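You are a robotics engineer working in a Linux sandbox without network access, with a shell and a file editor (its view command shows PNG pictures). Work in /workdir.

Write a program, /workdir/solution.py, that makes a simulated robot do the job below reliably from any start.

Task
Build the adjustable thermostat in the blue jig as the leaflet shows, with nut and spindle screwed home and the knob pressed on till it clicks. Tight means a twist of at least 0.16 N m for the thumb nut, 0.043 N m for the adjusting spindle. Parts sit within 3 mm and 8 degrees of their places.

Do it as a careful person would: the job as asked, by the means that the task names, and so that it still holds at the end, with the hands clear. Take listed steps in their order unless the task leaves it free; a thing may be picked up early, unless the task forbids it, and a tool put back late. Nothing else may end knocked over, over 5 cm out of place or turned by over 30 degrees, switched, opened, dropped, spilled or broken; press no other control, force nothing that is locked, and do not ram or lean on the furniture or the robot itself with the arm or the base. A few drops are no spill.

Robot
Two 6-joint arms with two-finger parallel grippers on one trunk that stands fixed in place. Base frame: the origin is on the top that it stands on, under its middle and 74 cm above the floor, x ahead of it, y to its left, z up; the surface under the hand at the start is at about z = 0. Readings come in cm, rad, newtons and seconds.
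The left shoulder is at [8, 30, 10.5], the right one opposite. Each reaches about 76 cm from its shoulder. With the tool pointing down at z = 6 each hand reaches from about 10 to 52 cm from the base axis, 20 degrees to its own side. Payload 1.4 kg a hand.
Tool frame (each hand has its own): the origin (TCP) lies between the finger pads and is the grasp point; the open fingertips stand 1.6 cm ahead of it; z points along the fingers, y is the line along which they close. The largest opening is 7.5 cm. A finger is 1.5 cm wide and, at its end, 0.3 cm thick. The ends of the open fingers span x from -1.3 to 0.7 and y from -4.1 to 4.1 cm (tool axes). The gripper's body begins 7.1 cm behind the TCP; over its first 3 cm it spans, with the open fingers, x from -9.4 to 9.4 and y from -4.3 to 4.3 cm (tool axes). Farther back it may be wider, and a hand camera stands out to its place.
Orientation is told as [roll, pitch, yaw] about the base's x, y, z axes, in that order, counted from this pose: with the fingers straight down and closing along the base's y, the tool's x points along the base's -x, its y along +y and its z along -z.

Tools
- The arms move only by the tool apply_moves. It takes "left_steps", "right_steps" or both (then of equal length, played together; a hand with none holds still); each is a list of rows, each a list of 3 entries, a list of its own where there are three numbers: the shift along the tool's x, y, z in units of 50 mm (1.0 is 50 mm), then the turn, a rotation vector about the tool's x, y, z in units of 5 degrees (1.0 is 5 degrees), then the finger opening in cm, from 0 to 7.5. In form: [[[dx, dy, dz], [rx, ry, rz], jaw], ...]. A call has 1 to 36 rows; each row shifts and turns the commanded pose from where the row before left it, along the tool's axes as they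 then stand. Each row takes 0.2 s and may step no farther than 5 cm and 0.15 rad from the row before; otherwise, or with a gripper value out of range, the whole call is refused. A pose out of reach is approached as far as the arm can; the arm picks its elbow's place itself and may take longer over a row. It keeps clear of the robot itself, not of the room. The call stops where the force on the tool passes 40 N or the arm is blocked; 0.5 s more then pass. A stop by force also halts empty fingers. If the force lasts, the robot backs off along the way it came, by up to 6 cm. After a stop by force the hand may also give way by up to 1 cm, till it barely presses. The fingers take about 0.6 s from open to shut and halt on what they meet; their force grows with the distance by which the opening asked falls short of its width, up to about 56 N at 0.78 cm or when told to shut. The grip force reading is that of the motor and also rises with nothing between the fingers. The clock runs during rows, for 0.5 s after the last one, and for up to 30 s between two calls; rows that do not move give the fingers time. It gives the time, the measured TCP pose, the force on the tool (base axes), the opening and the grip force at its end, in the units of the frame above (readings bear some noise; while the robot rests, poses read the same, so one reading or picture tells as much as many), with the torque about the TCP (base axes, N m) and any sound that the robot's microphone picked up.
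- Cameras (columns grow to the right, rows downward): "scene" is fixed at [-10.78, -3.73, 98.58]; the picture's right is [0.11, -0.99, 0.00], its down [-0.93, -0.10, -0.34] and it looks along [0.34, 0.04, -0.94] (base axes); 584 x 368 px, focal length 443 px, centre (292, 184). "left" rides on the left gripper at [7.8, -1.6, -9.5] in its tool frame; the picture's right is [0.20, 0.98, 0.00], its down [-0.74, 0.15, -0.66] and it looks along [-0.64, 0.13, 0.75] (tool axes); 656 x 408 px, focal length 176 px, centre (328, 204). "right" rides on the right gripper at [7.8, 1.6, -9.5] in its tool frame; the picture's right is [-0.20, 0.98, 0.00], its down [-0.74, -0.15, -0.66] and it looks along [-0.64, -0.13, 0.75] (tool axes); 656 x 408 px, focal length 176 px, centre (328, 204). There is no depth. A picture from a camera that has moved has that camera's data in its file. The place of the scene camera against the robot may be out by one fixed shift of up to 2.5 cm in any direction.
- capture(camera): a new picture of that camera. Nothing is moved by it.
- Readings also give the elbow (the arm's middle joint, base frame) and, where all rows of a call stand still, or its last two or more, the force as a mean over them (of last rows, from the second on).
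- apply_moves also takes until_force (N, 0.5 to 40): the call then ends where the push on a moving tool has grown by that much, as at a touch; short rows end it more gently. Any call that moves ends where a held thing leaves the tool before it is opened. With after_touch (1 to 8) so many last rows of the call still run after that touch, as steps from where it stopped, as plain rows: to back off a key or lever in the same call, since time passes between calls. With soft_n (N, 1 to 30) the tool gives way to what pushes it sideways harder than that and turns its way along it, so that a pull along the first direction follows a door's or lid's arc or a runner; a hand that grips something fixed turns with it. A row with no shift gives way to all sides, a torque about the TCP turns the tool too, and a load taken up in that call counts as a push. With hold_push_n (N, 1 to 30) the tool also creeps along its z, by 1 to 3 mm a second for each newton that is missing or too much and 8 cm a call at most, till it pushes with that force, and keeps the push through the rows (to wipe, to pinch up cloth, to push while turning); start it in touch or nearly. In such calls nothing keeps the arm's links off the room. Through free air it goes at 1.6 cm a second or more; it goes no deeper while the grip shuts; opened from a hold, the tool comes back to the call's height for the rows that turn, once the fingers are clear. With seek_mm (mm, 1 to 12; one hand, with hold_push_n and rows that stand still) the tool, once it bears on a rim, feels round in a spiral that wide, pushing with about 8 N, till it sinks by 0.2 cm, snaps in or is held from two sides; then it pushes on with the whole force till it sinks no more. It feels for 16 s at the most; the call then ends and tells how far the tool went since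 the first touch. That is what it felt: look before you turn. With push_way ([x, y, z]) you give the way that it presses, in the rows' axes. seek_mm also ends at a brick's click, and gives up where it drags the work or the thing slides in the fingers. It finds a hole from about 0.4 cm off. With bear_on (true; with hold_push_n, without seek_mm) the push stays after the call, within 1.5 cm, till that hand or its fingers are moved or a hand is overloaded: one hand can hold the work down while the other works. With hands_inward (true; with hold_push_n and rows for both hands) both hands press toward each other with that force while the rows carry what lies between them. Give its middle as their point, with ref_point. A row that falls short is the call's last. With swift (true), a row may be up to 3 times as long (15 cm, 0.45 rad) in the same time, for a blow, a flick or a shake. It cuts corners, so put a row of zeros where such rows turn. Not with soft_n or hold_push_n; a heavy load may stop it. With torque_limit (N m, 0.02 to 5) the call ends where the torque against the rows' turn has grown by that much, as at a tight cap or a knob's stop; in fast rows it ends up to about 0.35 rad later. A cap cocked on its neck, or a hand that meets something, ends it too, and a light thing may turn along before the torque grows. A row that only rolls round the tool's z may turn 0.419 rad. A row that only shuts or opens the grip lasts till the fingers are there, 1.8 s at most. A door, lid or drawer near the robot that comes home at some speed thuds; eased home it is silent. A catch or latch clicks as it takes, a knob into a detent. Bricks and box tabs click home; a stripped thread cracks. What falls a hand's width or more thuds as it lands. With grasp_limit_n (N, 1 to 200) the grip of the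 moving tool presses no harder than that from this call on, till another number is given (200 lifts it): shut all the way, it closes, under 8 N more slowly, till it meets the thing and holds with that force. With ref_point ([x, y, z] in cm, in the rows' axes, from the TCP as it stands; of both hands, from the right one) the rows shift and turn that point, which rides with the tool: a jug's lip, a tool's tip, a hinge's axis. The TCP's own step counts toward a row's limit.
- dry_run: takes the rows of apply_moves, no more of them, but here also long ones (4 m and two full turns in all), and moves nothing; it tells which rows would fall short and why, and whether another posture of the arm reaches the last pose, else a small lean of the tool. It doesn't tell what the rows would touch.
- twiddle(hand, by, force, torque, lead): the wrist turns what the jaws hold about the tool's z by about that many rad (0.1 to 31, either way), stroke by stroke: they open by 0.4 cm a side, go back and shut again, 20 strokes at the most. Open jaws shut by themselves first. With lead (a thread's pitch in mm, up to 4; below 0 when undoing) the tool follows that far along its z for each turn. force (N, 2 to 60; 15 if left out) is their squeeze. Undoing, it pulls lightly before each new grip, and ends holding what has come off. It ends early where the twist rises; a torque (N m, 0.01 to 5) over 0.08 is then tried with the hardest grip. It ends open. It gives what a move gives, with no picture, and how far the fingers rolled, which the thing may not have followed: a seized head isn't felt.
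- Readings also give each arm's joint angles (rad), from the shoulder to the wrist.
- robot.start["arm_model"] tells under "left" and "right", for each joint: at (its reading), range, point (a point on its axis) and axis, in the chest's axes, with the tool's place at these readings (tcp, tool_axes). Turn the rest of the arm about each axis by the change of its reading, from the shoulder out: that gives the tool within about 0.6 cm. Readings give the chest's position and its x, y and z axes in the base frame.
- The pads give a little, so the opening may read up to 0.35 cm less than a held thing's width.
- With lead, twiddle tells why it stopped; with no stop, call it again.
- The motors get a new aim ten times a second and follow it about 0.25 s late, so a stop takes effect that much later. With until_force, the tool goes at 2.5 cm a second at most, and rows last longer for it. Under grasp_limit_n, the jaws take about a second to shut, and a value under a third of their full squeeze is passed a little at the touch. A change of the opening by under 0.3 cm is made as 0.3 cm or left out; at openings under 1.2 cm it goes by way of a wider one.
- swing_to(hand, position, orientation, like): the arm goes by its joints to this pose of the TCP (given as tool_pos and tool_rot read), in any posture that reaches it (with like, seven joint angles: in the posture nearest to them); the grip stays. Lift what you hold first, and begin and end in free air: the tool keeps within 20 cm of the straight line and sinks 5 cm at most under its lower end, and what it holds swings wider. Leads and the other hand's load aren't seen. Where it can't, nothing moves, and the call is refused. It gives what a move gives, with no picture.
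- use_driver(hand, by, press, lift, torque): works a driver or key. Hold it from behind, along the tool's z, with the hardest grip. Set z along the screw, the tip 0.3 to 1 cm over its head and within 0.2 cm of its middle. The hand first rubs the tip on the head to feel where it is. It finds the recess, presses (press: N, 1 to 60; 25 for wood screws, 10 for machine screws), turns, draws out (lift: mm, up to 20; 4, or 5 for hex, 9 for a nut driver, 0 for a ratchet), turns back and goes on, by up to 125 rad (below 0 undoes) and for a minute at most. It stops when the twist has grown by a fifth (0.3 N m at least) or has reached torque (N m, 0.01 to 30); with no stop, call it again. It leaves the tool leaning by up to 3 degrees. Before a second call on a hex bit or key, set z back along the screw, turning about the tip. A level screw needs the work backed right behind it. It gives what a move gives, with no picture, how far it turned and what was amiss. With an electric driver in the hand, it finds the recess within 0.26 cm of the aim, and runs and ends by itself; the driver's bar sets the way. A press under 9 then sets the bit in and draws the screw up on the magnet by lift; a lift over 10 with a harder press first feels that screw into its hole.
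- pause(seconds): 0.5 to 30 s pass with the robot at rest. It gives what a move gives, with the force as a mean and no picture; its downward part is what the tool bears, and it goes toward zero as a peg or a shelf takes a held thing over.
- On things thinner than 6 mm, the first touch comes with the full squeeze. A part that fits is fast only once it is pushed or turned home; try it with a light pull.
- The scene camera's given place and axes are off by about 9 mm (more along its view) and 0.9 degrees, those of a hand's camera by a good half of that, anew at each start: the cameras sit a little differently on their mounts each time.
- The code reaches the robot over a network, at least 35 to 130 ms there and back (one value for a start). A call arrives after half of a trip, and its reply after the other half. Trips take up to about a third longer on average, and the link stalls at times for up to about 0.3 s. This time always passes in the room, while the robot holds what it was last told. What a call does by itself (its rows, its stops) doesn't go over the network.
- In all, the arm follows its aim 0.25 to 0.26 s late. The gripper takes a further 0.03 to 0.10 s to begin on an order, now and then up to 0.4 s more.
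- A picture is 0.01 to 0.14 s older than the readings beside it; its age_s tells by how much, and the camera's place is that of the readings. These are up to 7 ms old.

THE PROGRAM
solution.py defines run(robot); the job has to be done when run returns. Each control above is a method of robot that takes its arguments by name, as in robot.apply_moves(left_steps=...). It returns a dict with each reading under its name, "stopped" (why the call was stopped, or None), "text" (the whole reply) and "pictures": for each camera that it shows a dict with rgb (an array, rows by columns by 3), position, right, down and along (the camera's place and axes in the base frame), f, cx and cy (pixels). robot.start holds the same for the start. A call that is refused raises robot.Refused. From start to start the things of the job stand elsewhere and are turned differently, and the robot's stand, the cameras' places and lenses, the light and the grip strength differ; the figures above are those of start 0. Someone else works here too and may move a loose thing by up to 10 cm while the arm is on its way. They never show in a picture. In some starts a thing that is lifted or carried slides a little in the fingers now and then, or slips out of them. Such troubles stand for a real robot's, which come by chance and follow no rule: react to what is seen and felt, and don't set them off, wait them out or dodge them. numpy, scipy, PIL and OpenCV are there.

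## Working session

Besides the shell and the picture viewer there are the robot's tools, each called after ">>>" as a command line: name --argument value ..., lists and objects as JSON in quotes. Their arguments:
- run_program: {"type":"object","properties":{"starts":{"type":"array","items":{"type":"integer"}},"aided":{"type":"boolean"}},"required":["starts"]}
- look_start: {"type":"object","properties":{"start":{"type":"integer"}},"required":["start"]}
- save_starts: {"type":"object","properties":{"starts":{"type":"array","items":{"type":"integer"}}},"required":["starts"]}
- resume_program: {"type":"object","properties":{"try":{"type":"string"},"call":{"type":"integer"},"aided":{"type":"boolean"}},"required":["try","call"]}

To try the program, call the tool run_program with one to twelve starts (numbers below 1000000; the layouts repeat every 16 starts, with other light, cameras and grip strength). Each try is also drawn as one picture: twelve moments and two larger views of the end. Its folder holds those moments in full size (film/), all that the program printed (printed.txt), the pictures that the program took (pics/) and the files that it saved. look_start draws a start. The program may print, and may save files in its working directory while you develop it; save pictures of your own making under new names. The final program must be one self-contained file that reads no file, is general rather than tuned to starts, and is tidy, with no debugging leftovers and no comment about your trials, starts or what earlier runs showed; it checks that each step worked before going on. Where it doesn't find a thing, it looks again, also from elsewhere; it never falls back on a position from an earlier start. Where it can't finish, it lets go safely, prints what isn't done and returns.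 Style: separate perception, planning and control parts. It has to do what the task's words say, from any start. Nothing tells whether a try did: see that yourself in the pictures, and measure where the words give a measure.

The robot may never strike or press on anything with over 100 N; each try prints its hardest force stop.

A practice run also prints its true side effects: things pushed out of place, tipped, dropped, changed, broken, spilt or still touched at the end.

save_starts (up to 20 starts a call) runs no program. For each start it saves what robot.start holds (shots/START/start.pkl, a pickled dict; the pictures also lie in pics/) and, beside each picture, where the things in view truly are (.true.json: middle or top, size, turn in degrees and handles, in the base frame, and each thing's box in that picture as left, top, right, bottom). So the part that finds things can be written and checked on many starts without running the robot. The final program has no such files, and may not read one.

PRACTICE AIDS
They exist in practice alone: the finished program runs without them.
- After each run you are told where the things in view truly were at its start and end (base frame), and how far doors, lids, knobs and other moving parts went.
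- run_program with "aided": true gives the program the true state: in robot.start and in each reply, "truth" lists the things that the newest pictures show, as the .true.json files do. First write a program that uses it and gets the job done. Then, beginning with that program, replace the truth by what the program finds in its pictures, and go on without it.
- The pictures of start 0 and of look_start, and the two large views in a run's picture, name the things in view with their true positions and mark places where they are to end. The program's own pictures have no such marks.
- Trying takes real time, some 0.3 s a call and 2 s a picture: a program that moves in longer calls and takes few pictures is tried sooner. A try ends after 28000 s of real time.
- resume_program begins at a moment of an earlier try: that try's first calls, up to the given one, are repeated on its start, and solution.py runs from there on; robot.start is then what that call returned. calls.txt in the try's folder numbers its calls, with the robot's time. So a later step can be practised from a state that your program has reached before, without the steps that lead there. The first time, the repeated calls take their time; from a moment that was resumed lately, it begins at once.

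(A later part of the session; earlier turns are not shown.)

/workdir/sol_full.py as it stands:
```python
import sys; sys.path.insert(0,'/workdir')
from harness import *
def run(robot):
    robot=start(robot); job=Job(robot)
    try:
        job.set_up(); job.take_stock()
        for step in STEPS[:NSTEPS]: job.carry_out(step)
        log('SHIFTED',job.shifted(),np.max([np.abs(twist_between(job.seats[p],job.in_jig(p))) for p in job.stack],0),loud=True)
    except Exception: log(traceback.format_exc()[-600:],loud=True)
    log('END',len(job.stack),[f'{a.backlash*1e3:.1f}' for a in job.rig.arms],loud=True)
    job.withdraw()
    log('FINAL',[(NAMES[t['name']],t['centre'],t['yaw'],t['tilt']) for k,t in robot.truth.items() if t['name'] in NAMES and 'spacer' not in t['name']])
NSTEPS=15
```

View /workdir/v/m.png

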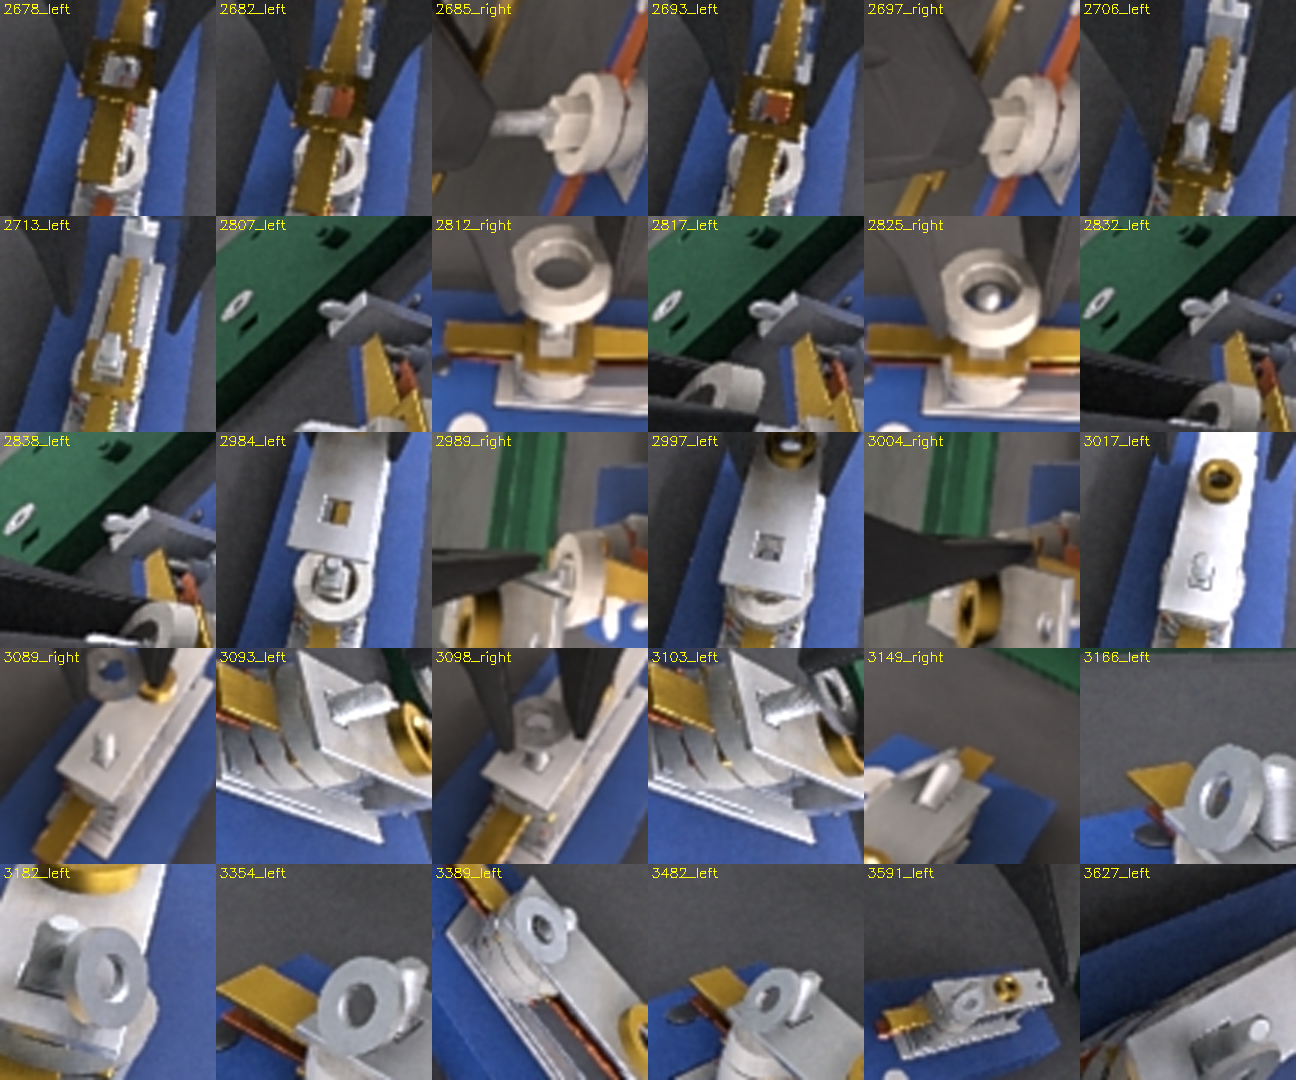

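```bash
cd /workdir; for s in 69 71 62; do echo == $s; ls runs/041_start$s/pics | grep png | sed 's/_.*//' | sort -n | uniq | awk '$1>900 && $1<3200' | tr '\n' ' ' | cut -c1-1500; echo; done
```

```text
== 69
1255 1259 1262 1271 1280 1290 1292 1304 1305 1308 1309 1310 1311 1320 1321 1323 1324 1329 1330 1333 1334 1336 1337 1339 1340 1343 1344 1349 1350 1469 1472 1475 1478 1480 1482 1498 1499 1501 1502 1503 1504 1508 1509 1512 1513 1522 1523 1527 1528 1531 1532 1537 1538 1544 1545 1552 1557 1662 1664 1666 1669 1671 1682 1683 1686 1687 1688 1689 1693 1694 1697 1698 1703 1704 1707 1708 1713 1714 1719 1720 1725 1726 1727 1728 1731 1732 1735 1736 1739 1740 1745 1746 1749 1750 1751 1752 1757 1758 1763 1764 1767 1768 1773 1774 1777 1778 1779 1780 1783 1784 1789 1790 1795 1796 1801 1802 1805 1806 1807 1808 1814 1815 1818 1819 1825 1826 1831 1832 1835 1836 1837 1838 1841 1842 1846 1847 1850 1851 1856 1857 1861 1862 1863 1864 1872 1873 1877 1878 1882 1883 1888 1889 1895 1896 1897 1898 1912 1913 1917 1918 1919 1920 1924 1925 1927 1928 1933 1934 1939 1940 1944 1945 1946 1947 1955 1956 1959 1960 1965 1966 1968 1969 1970 1971 1976 1977 1979 1980 1984 1985 1990 1991 1996 1997 1998 1999 2005 2006 2011 2012 2017 2018 2023 2024 2028 2029 2030 2031 2035 2036 2041 2042 2044 2045 2046 2047 2054 2055 2060 2061 2066 2067 2072 2073 2076 2077 2078 2079 2082 2083 2088 2089 2094 2095 2100 2101 2107 2108 2109 2110 2126 2127 2130 2131 2132 2133 2142 2143 2145 2146 2151 2152 2157 2158 2163 2164 2169 2170 2171 2172 2177 2178 2181 2182 2187 2188 2194 2195 2199 2200 2201 2202 2208 2209 2211 2212 2217 2218 2221 2222 2223 2224 2229 2230 2235 2236 2239 2240 2244 2245 2250 2251 2255 2256 2257 2258 2262 2263 2268 2269 

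== 71
901 902 905 906 910 911 914 915 920 921 924 925 927 928 935 936 1029 1035 1040 1045 1047 1049 1061 1062 1066 1067 1068 1069 1074 1075 1079 1080 1084 1085 1088 1089 1094 1095 1098 1099 1100 1101 1103 1104 1106 1107 1112 1113 1120 1121 1130 1136 1217 1219 1222 1224 1226 1228 1240 1241 1243 1244 1245 1246 1249 1250 1252 1253 1256 1257 1260 1261 1266 1267 1272 1273 1279 1280 1281 1282 1285 1286 1290 1291 1293 1294 1300 1301 1306 1307 1311 1312 1313 1314 1319 1320 1324 1325 1328 1329 1334 1335 1340 1341 1344 1345 1346 1347 1354 1355 1359 1360 1363 1364 1369 1370 1375 1376 1381 1382 1385 1386 1387 1388 1392 1393 1396 1397 1401 1402 1404 1405 1410 1411 1416 1417 1422 1423 1427 1428 1429 1430 1435 1436 1441 1442 1447 1448 1453 1454 1457 1458 1459 1460 1465 1466 1469 1470 1475 1476 1481 1482 1487 1488 1489 1490 1506 1507 1510 1511 1512 1513 1518 1519 1525 1526 1529 1530 1535 1536 1541 1542 1545 1546 1547 1548 1557 1558 1563 1564 1569 1570 1575 1576 1579 1580 1581 1582 1590 1591 1595 1596 1599 1600 1602 1603 1608 1609 1613 1614 1615 1616 1622 1623 1625 1626 1628 1629 1631 1632 1638 1639 1644 1645 1648 1649 1650 1651 1660 1661 1665 1666 1671 1672 1677 1678 1683 1684 1687 1688 1689 1690 1697 1698 1702 1703 1708 1709 1715 1716 1721 1722 1725 1726 1727 1728 1731 1732 1734 1735 1739 1740 1745 1746 1751 1752 1757 1758 1761 1762 1763 1764 1776 1777 1781 1782 1783 1784 1788 1789 1792 1793 1797 1798 1803 1804 1809 1810 1815 1816 1817 1818 1824 1825 1829 1830 1834 1835 1840 1841 1844 1845 1846 1

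== 62
1025 1030 1035 1042 1049 1051 1063 1064 1067 1068 1069 1070 1076 1077 1081 1082 1085 1086 1089 1090 1095 1096 1100 1101 1102 1103 1106 1107 1109 1110 1114 1115 1120 1121 1124 1125 1126 1127 1130 1131 1134 1135 1139 1140 1145 1146 1149 1150 1151 1152 1154 1155 1161 1162 1167 1168 1173 1174 1177 1178 1179 1180 1184 1185 1189 1190 1195 1196 1201 1202 1205 1206 1207 1208 1213 1214 1217 1218 1224 1225 1227 1228 1233 1234 1237 1238 1239 1240 1244 1245 1250 1251 1256 1257 1262 1263 1268 1269 1270 1271 1288 1289 1293 1294 1295 1296 1302 1303 1305 1306 1311 1312 1317 1318 1324 1325 1326 1327 1329 1330 1336 1337 1342 1343 1348 1349 1354 1355 1356 1357 1362 1363 1368 1369 1374 1375 1380 1381 1390 1391 1392 1393 1399 1400 1409 1410 1419 1420 1425 1426 1431 1432 1437 1438 1443 1444 1447 1448 1449 1450 1456 1457 1459 1460 1462 1463 1469 1470 1475 1476 1483 1484 1485 1486 1495 1496 1501 1502 1507 1508 1513 1514 1518 1519 1520 1521 1525 1526 1528 1529 1539 1540 1546 1547 1554 1555 1564 1565 1570 1571 1576 1577 1582 1583 1586 1587 1588 1589 1601 1602 1605 1606 1607 1608 1611 1612 1621 1622 1631 1632 1641 1642 1651 1652 1655 1656 1661 1662 1665 1666 1671 1672 1675 1676 1677 1678 1688 1689 1692 1693 1696 1697 1702 1703 1706 1707 1708 1709 1712 1713 1722 1723 1732 1733 1742 1743 1747 1748 1753 1754 1759 1760 1766 1767 1776 1777 1778 1779 1788 1789 1798 1799 1808 1809 1818 1819 1828 1829 1838 1839 1844 1845 1855 1856 1857 1858 1867 1868 1877 1878 1887 1888 1897 1898 1907 1908 1917 1918 1923 1924 
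```

```bash
cd /workdir; python3 crops.py 041_start69 27.5 3.1 6.0 1680 1780 6 36 3 30; cp v/m.png v/m1.png; python3 crops.py 041_start71 22.5 3.1 6.0 1238 1330 6 36 3 30; cp v/m.png v/m2.png; python3 crops.py 041_start62 27.5 3.1 6.0 1060 1153 6 36 3 30; cp v/m.png v/m3.png
```

```text
23
30
30
```

View /workdir/v/m1.png

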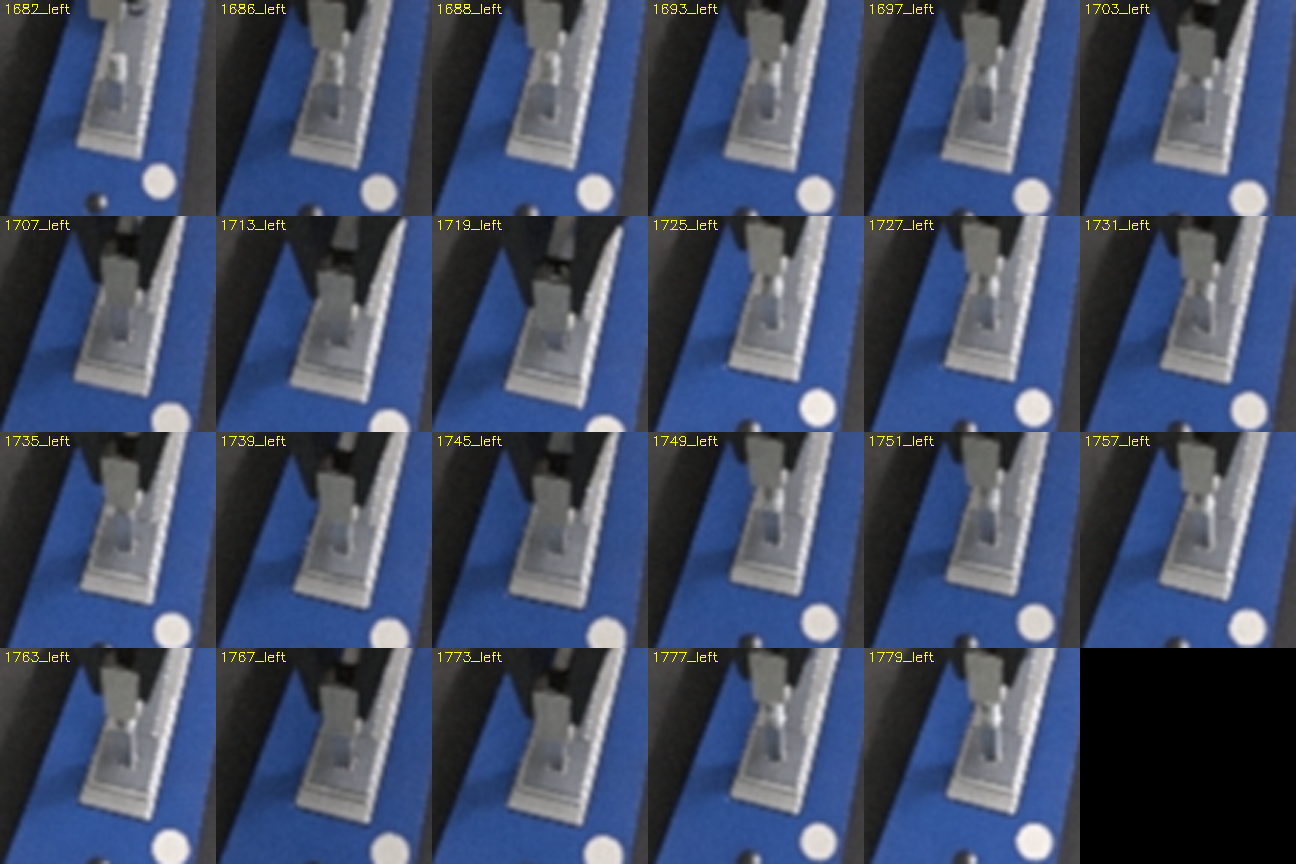

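View /workdir/v/m2.png

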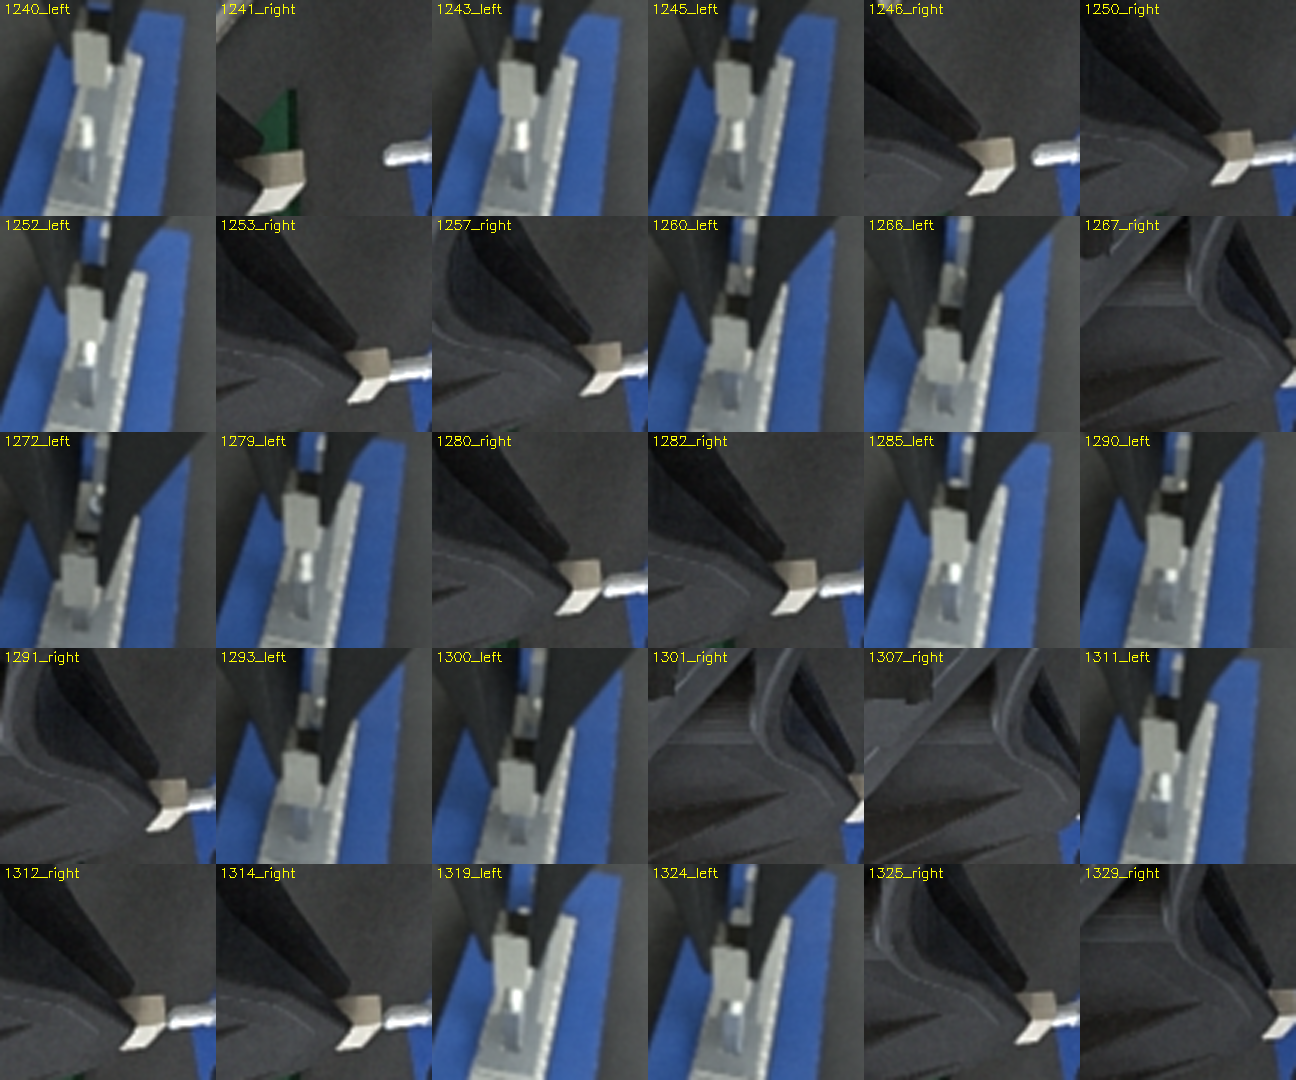

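```bash
cd /workdir; sed -n 55,92p src/b_models.py; cat low.sh; sed 's/NSTEPS=15/NSTEPS=4/' sol_full.py > solution.py
```

```text
                    *(block(x - 0.2, x + 0.2, -8.6, 8.6, RACK_FLOOR, RAIL_TOP - 0.02, "green") for x in (-1.5, 1.5))]),
    ("bracket", 0.08, [block(-3.7, 3.7, -1.1, 1.1, 0, 0.29, "steel"), block(-3.2, 0.58, -1.0, 1.0, 0.29, PAD_TOP, "steel"),
                       square(STUD_X, 0, 0.245, PAD_TOP, 2.9, "steel"), disc(STUD_X, 0, 0.25, 2.9, 4.02, "steel"),
                       disc(STUD_X, 0, 0.25, 4.02, STUD_TOP - 0.03, "steel", top=0.15),
                       block(2.96, 3.65, -0.6, 0.6, 0.29, POST_TOP, "steel"), disc(3.3, 0, 0.2, POST_TOP, 3.29, "steel"),
                       disc(3.3, 0, 0.2, 3.29, 3.44, "steel", top=0.11)]),
    ("bimetal", 0.08, blade("zinc", 0.3, (4.6, 0.65, 0.55))
     + [disc(CUP_X, 0, 0.4, PLATE, CUP_TOP, "zinc", [disc(CUP_X, 0, 0.28, 0.2, CUP_TOP)])]),
    ("copper", 0.08, blade("copper", 0.473, (3.5, 0.455, 0.352), 0.325) + [disc(3.1, 0, 0.2, PLATE, 0.39, "steel")]),
    ("brass", 0.08, blade("brass", 0.473, (4.4, 0.455, 0.26), 0.405) + [disc(3.1, 0, 0.2, -0.27, 0, "steel")]),
    ("bridge", 0.08, [block(-1.0, 6.0, -0.9, 0.9, 0, 0.19, "steel",
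                            [square(0, 0, 0.3, 0, 0.19), disc(5.4, 0, 0.25, 0, 0.19), disc(BUSH_X, 0, 0.33, 0, 0.19)]),
                      disc(BUSH_X, 0, 0.65, 0.19, BUSH_TOP, "brass", [disc(BUSH_X, 0, 0.41, 0.19, BUSH_TOP)])]),
    ("spacer", 0.08, annulus("white", 1.105, 0.665, SPACER)),
    ("washer", 0.06, annulus("steel", 0.705, 0.32, 0.17)),
    ("ring", 0.08, annulus("red", 1.21, 0.39, 0.42)),
    ("nut", 0.08, [disc(0, 0, 0.6, 0, 0.3, "brass", [disc(0, 0, 0.3, 0, 0.3)]),
                   disc(0, 0, 1.19, 0.3, 1.19, "brass", [disc(0, 0, 0.3, 0.3, 1.19)])]),
    ("pin", 0.05, [disc(0, 0, 0.198, 0, 1.27, "white")]),
    ("tube", 0.06, [square(0, 0, 0.425, 0, 2.08, "white", [square(0, 0, 0.286, 0, 2.08)])]),
    ("knob", 0.08, [disc(0, 0, 1.28, 0, 1.4, "black", [disc(0, 0, 0.39, 0, 1.4)]),
                    disc(0, 0, 1.28, 1.4, 1.7, "table", top=1.06)]),      # its top shines like the table
    ("spindle", 0.08, [disc(0, 0, 0.28, 0, 1.0, "steel"), disc(0, 0, 0.5, 1.0, 2.0, "steel"),
                       disc(0, 0, 0.9, 2.0, 3.0, "steel"), disc(0, 0, 0.3, 3.0, 4.5, "steel"),
                       disc(0, 0, 0.3, 4.5, 4.68, "steel", top=0.15)]),
    ("palm", 2.0, [block(-9.6, 1.0, -6.3, 6.3, -7.6, -6.1, "hand"), block(-9.4, 0.4, -4.7, 4.7, -10.2, -7.6, "hand"),
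                   disc(-4.5, 0, 3.3, -20.0, -10.2, "hand")]),
    ("stalk", 1.5, [block(6.9, 9.9, -3.0, 3.0, -12.0, -8.8, "hand"), block(-1.0, 6.9, -2.0, 2.0, -16.0, -10.5, "hand")]),
    ("leaflet", 3.0, [Hull([(x, y, z) for x in (-21.5, 21.5) for y, z in ((0, 0), (13.0, 27.0), (20.0, 0))],
                           [(0, 1, 2), (3, 4, 5), (0, 1, 4, 3), (1, 2, 5, 4), (2, 0, 3, 5)], "white")]),
    ("link", 3.0, [disc(0, 0, 4.2, -3.0, 30.0, "hand")]),
    ("foot", 3.0, [block(-5.0, 6.0, -5.5, 5.5, 0, 14.0, "hand")]),
    ("trunk", 3.0, [disc(0, 0, 5.0, 0, 4.5, "hand"), disc(0, 0, 4.0, 4.5, 60.0, "hand")]),
)}
FINGERS = (finger(1), finger(-1))
ROUND = ("spacer", "washer", "ring", "nut", "pin", "knob", "spindle")
BLADES = ("bimetal", "copper", "brass")
PLATES = (*BLADES, "bridge")
grep -v "route\|objection" $1/log.txt | cut -c1-170 | awk '/PICKED '$2'/{p=1} /DONE '$2'/{if(p){print; exit}} p{ if ($0~/LOWER|viewpoint|RECOVER|PICKED|EXAMINE/) { if ($0~/LOWER/) print $1,$5,$6,"|",rel,"|",last2,"|",st; else print $0; rel=""} if ($0~/RELOCATE/) {match($0,/\[[^\]]*\|[^\]]*\] HELD/); rel=substr($0,RSTART,RLENGTH-5)} if ($0~/look/) {last2=last; match($0,/HELD\[[^\]]*\]/); last=$3 " " substr($0,RSTART,RLENGTH)} if ($0~/settle/) {split($0,a,"->"); st=a[2]} }'
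```

>>> run_program --starts '[62,69,71,64]' --aided true

```text
start 62: the program ran to its end; ended at 1187 s after 1609 calls; force stops 0; side effects: none; picture: runs/042_start62/film.png
truly, at the start (base frame, cm): thermostat bracket middle [39.3, -5.3, 2.1], turned 77.0 degrees; bimetal strip middle [24.3, 20.3, 1.8], turned -91.0 degrees; ceramic push pin middle [27.2, -35.7, 0.7], turned 1.0 degrees; ceramic spacer middle [25.5, -14.6, 2.7], turned -90.0 degrees; copper contact blade middle [29.7, 20.6, 1.6], turned -89.0 degrees; ceramic spacer middle [35.3, -21.4, 1.9], turned -100.0 degrees; brass contact blade middle [33.7, 21.1, 1.4], turned -93.0 degrees; ceramic spacer middle [31.1, -18.5, 1.9], turned -89.0 degrees; steel bridge middle [38.0, 21.3, 1.8], turned -96.0 degrees; washer middle [36.1, -15.4, 1.7], turned -107.0 degrees; red stop ring middle [30.3, -23.4, 2.6], turned -90.0 degrees; thumb nut middle [17.1, -14.2, 0.6], turned 88.0 degrees; adjusting spindle middle [41.7, -20.1, 0.9], turned 5.0 degrees; black knob middle [32.4, 3.0, 0.9], turned -165.0 degrees; stiff-lead thermostat middle [37.6, -41.2, 4.7], turned -84.0 degrees; stiff-lead thermostat middle [31.4, -41.1, 4.7], turned -77.0 degrees
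truly, at the end (base frame, cm): thermostat bracket middle [27.5, 1.0, 4.0], turned -90.0 degrees; bimetal strip middle [27.5, 1.2, 2.8], turned -89.0 degrees; square ceramic tube middle [27.5, 3.2, 3.6], turned 0.0 degrees; ceramic spacer middle [25.5, -14.6, 2.7], turned -90.0 degrees; copper contact blade middle [29.7, 20.6, 1.6], turned -89.0 degrees; ceramic spacer middle [35.3, -21.4, 1.9], turned -100.0 degrees; brass contact blade middle [33.7, 21.1, 1.4], turned -93.0 degrees; ceramic spacer middle [31.1, -18.5, 1.9], turned -89.0 degrees; steel bridge middle [38.0, 21.3, 1.8], turned -96.0 degrees; red stop ring middle [30.3, -23.4, 2.6], turned -90.0 degrees; thumb nut middle [17.1, -14.2, 0.6], turned 88.0 degrees; adjusting spindle middle [41.7, -20.1, 0.9], turned 5.0 degrees; black knob middle [32.4, 3.0, 0.9], turned -165.0 degrees; stiff-lead thermostat middle [37.6, -41.2, 4.7], turned -84.0 degrees; stiff-lead thermostat middle [25.2, -41.0, 4.7], turned -94.0 degrees; thermostat leaflet middle [59.4, -5.2, 13.3], turned -100.0 degrees
Trying again to fit the bracket: the bracket is not where it was.
Trying again to thread the tube on: the tube does not go onto the bracket.
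[1594 1077s] SHIFTED [] [0.07 0.08 0.04 0.02 0.02 0.01]
[1594 1077s] END 4 ['1.0', '1.0']

start 69: the program ran to its end; ended at 1526 s after 2048 calls; force stops 0; side effects: none; picture: runs/042_start69/film.png
truly, at the start (base frame, cm): thermostat bracket middle [43.5, -3.5, 2.1], turned -86.0 degrees; bimetal strip middle [25.2, 20.7, 1.8], turned -91.0 degrees; ceramic spacer middle [25.5, -14.6, 2.7], turned -90.0 degrees; copper contact blade middle [29.8, 21.0, 1.6], turned -90.0 degrees; ceramic spacer middle [27.8, -18.7, 1.9], turned -96.0 degrees; brass contact blade middle [34.4, 20.9, 1.4], turned -92.0 degrees; ceramic spacer middle [34.8, -23.2, 1.9], turned -52.0 degrees; steel bridge middle [38.5, 21.3, 1.8], turned -84.0 degrees; washer middle [33.9, -18.7, 1.7], turned -76.0 degrees; red stop ring middle [30.3, -23.4, 2.6], turned -90.0 degrees; thumb nut middle [22.9, 10.3, 0.6], turned 13.0 degrees; adjusting spindle middle [39.3, 9.8, 0.9], turned -35.0 degrees; black knob middle [34.6, -4.3, 0.9], turned 62.0 degrees; stiff-lead thermostat middle [37.6, -41.2, 4.7], turned -84.0 degrees; stiff-lead thermostat middle [31.4, -41.1, 4.7], turned -77.0 degrees; stiff-lead thermostat middle [37.6, -47.3, 4.7], turned -103.0 degrees
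truly, at the end (base frame, cm): thermostat bracket middle [27.5, 1.0, 4.0], turned -90.0 degrees; bimetal strip middle [27.5, 1.2, 2.8], turned -89.0 degrees; square ceramic tube middle [27.4, 3.0, 3.6], turned 95.0 degrees; ceramic spacer middle [25.5, -14.6, 2.7], turned -90.0 degrees; copper contact blade middle [29.8, 21.0, 1.6], turned -90.0 degrees; ceramic spacer middle [27.8, -18.7, 1.9], turned -96.0 degrees; brass contact blade middle [34.4, 20.9, 1.4], turned -92.0 degrees; ceramic spacer middle [34.8, -23.2, 1.9], turned -52.0 degrees; steel bridge middle [38.5, 21.3, 1.8], turned -84.0 degrees; red stop ring middle [30.3, -23.4, 2.6], turned -90.0 degrees; thumb nut middle [22.9, 10.3, 0.6], turned 13.0 degrees; adjusting spindle middle [39.3, 9.8, 0.9], turned -35.0 degrees; black knob middle [34.6, -4.3, 0.9], turned 62.0 degrees; stiff-lead thermostat middle [37.6, -41.2, 4.7], turned -84.0 degrees; stiff-lead thermostat middle [31.4, -41.1, 4.7], turned -77.0 degrees; stiff-lead thermostat middle [37.6, -47.3, 4.7], turned -103.0 degrees
Trying again to thread the tube on: the tube does not go onto the bracket.
Trying again to thread the tube on: the tube does not go onto the bracket.
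Trying again to fit the tube: the tube does not go onto the bracket.
[2033 1645s] SHIFTED [] [0.03 0.06 0.03 0.05 0.02 0.02]
[2033 1645s] END 4 ['1.0', '1.0']

start 71: the program ran to its end; ended at 1581 s after 2133 calls; force stops 0; side effects: none; picture: runs/042_start71/film.png
truly, at the start (base frame, cm): thermostat bracket middle [11.8, 5.9, 2.1], turned -4.0 degrees; bimetal strip middle [19.5, 20.5, 1.8], turned -84.0 degrees; ceramic push pin middle [37.0, 1.1, 0.7], turned -6.0 degrees; square ceramic tube middle [33.6, 14.5, 1.0], turned -137.0 degrees; ceramic spacer middle [20.5, -14.6, 2.7], turned -90.0 degrees; copper contact blade middle [23.2, 19.8, 1.6], turned -91.0 degrees; ceramic spacer middle [29.3, -22.0, 1.9], turned -92.0 degrees; brass contact blade middle [28.6, 21.5, 1.4], turned -90.0 degrees; ceramic spacer middle [23.7, -18.7, 1.9], turned -119.0 degrees; steel bridge middle [34.2, 22.0, 1.8], turned -86.0 degrees; washer middle [30.6, -16.8, 1.7], turned -107.0 degrees; red stop ring middle [25.3, -23.4, 2.6], turned -90.0 degrees; thumb nut middle [40.6, -19.8, 0.6], turned -171.0 degrees; adjusting spindle middle [16.5, -24.5, 0.9], turned 51.0 degrees; black knob middle [19.8, -32.4, 0.9], turned -50.0 degrees; stiff-lead thermostat middle [32.6, -41.2, 4.7], turned -84.0 degrees
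truly, at the end (base frame, cm): thermostat bracket middle [22.5, 1.0, 4.0], turned -90.0 degrees; bimetal strip middle [22.6, 1.2, 2.8], turned -85.0 degrees; ceramic push pin middle [22.8, -1.0, 3.2], turned 115.0 degrees; square ceramic tube middle [22.5, 3.1, 3.6], turned -91.0 degrees; ceramic spacer middle [20.5, -14.6, 2.7], turned -90.0 degrees; copper contact blade middle [23.2, 19.8, 1.6], turned -91.0 degrees; ceramic spacer middle [29.3, -22.0, 1.9], turned -92.0 degrees; brass contact blade middle [28.6, 21.5, 1.4], turned -90.0 degrees; ceramic spacer middle [23.7, -18.7, 1.9], turned -119.0 degrees; steel bridge middle [34.2, 22.0, 1.8], turned -86.0 degrees; washer middle [30.6, -16.8, 1.7], turned -107.0 degrees; red stop ring middle [25.3, -23.4, 2.6], turned -90.0 degrees; thumb nut middle [40.6, -19.8, 0.6], turned -171.0 degrees; adjusting spindle middle [16.5, -24.5, 0.9], turned 51.0 degrees; black knob middle [19.8, -32.4, 0.9], turned -50.0 degrees; stiff-lead thermostat middle [26.4, -41.1, 4.7], turned -77.0 degrees
Trying again to thread the tube on: the tube does not go onto the bracket.
Trying again to thread the tube on: the tube does not go onto the bracket.
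Trying again to fit the tube: the tube does not go onto the bracket.
[2119 1674s] SHIFTED [] [0.01 0.1  0.05 0.07 0.01 0.05]
[2119 1674s] END 4 ['1.2', '1.0']

start 64: the program ran to its end; ended at 865 s after 1100 calls; force stops 0; side effects: none; picture: runs/042_start64/film.png
truly, at the start (base frame, cm): thermostat bracket middle [39.5, 21.9, 2.1], turned 18.0 degrees; bimetal strip middle [25.4, 30.6, 1.8], turned -95.0 degrees; ceramic push pin middle [41.7, 2.5, 0.7], turned 40.0 degrees; ceramic spacer middle [31.2, -9.3, 1.9], turned -90.0 degrees; copper contact blade middle [30.6, 30.4, 1.6], turned -86.0 degrees; ceramic spacer middle [25.5, -8.9, 2.7], turned -93.0 degrees; brass contact blade middle [35.0, 31.1, 1.4], turned -91.0 degrees; ceramic spacer middle [25.5, -13.4, 2.7], turned -90.0 degrees; steel bridge middle [39.8, 31.7, 1.8], turned -88.0 degrees; washer middle [34.1, -5.9, 1.7], turned -85.0 degrees; red stop ring middle [30.3, -13.4, 2.6], turned -90.0 degrees; thumb nut middle [30.7, 19.0, 0.6], turned -135.0 degrees; adjusting spindle middle [37.9, 6.4, 0.9], turned 70.0 degrees; black knob middle [15.3, -11.0, 0.9], turned -88.0 degrees; stiff-lead thermostat middle [37.6, -31.2, 4.7], turned -84.0 degrees; stiff-lead thermostat middle [37.6, -37.3, 4.7], turned -103.0 degrees
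truly, at the end (base frame, cm): thermostat bracket middle [27.5, 11.0, 4.0], turned -90.0 degrees; bimetal strip middle [27.4, 11.3, 2.8], turned -91.0 degrees; ceramic push pin middle [27.4, 9.0, 3.2], turned -120.0 degrees; square ceramic tube middle [27.5, 13.1, 3.6], turned 89.0 degrees; ceramic spacer middle [31.2, -9.3, 1.9], turned -90.0 degrees; copper contact blade middle [30.6, 30.4, 1.6], turned -86.0 degrees; ceramic spacer middle [25.5, -8.9, 2.7], turned -93.0 degrees; brass contact blade middle [35.0, 31.1, 1.4], turned -91.0 degrees; ceramic spacer middle [25.5, -13.4, 2.7], turned -90.0 degrees; steel bridge middle [39.8, 31.7, 1.8], turned -88.0 degrees; washer middle [34.1, -5.9, 1.7], turned -85.0 degrees; red stop ring middle [30.3, -13.4, 2.6], turned -90.0 degrees; thumb nut middle [30.7, 19.0, 0.6], turned -135.0 degrees; adjusting spindle middle [37.9, 6.4, 0.9], turned 70.0 degrees; black knob middle [15.3, -11.0, 0.9], turned -88.0 degrees; thermostat leaflet middle [57.0, 19.5, 13.3], turned -93.0 degrees
[1086 686s] SHIFTED [] [0.05 0.07 0.01 0.02 0.01 0.01]
[1086 686s] END 4 ['1.1', '1.0']
```

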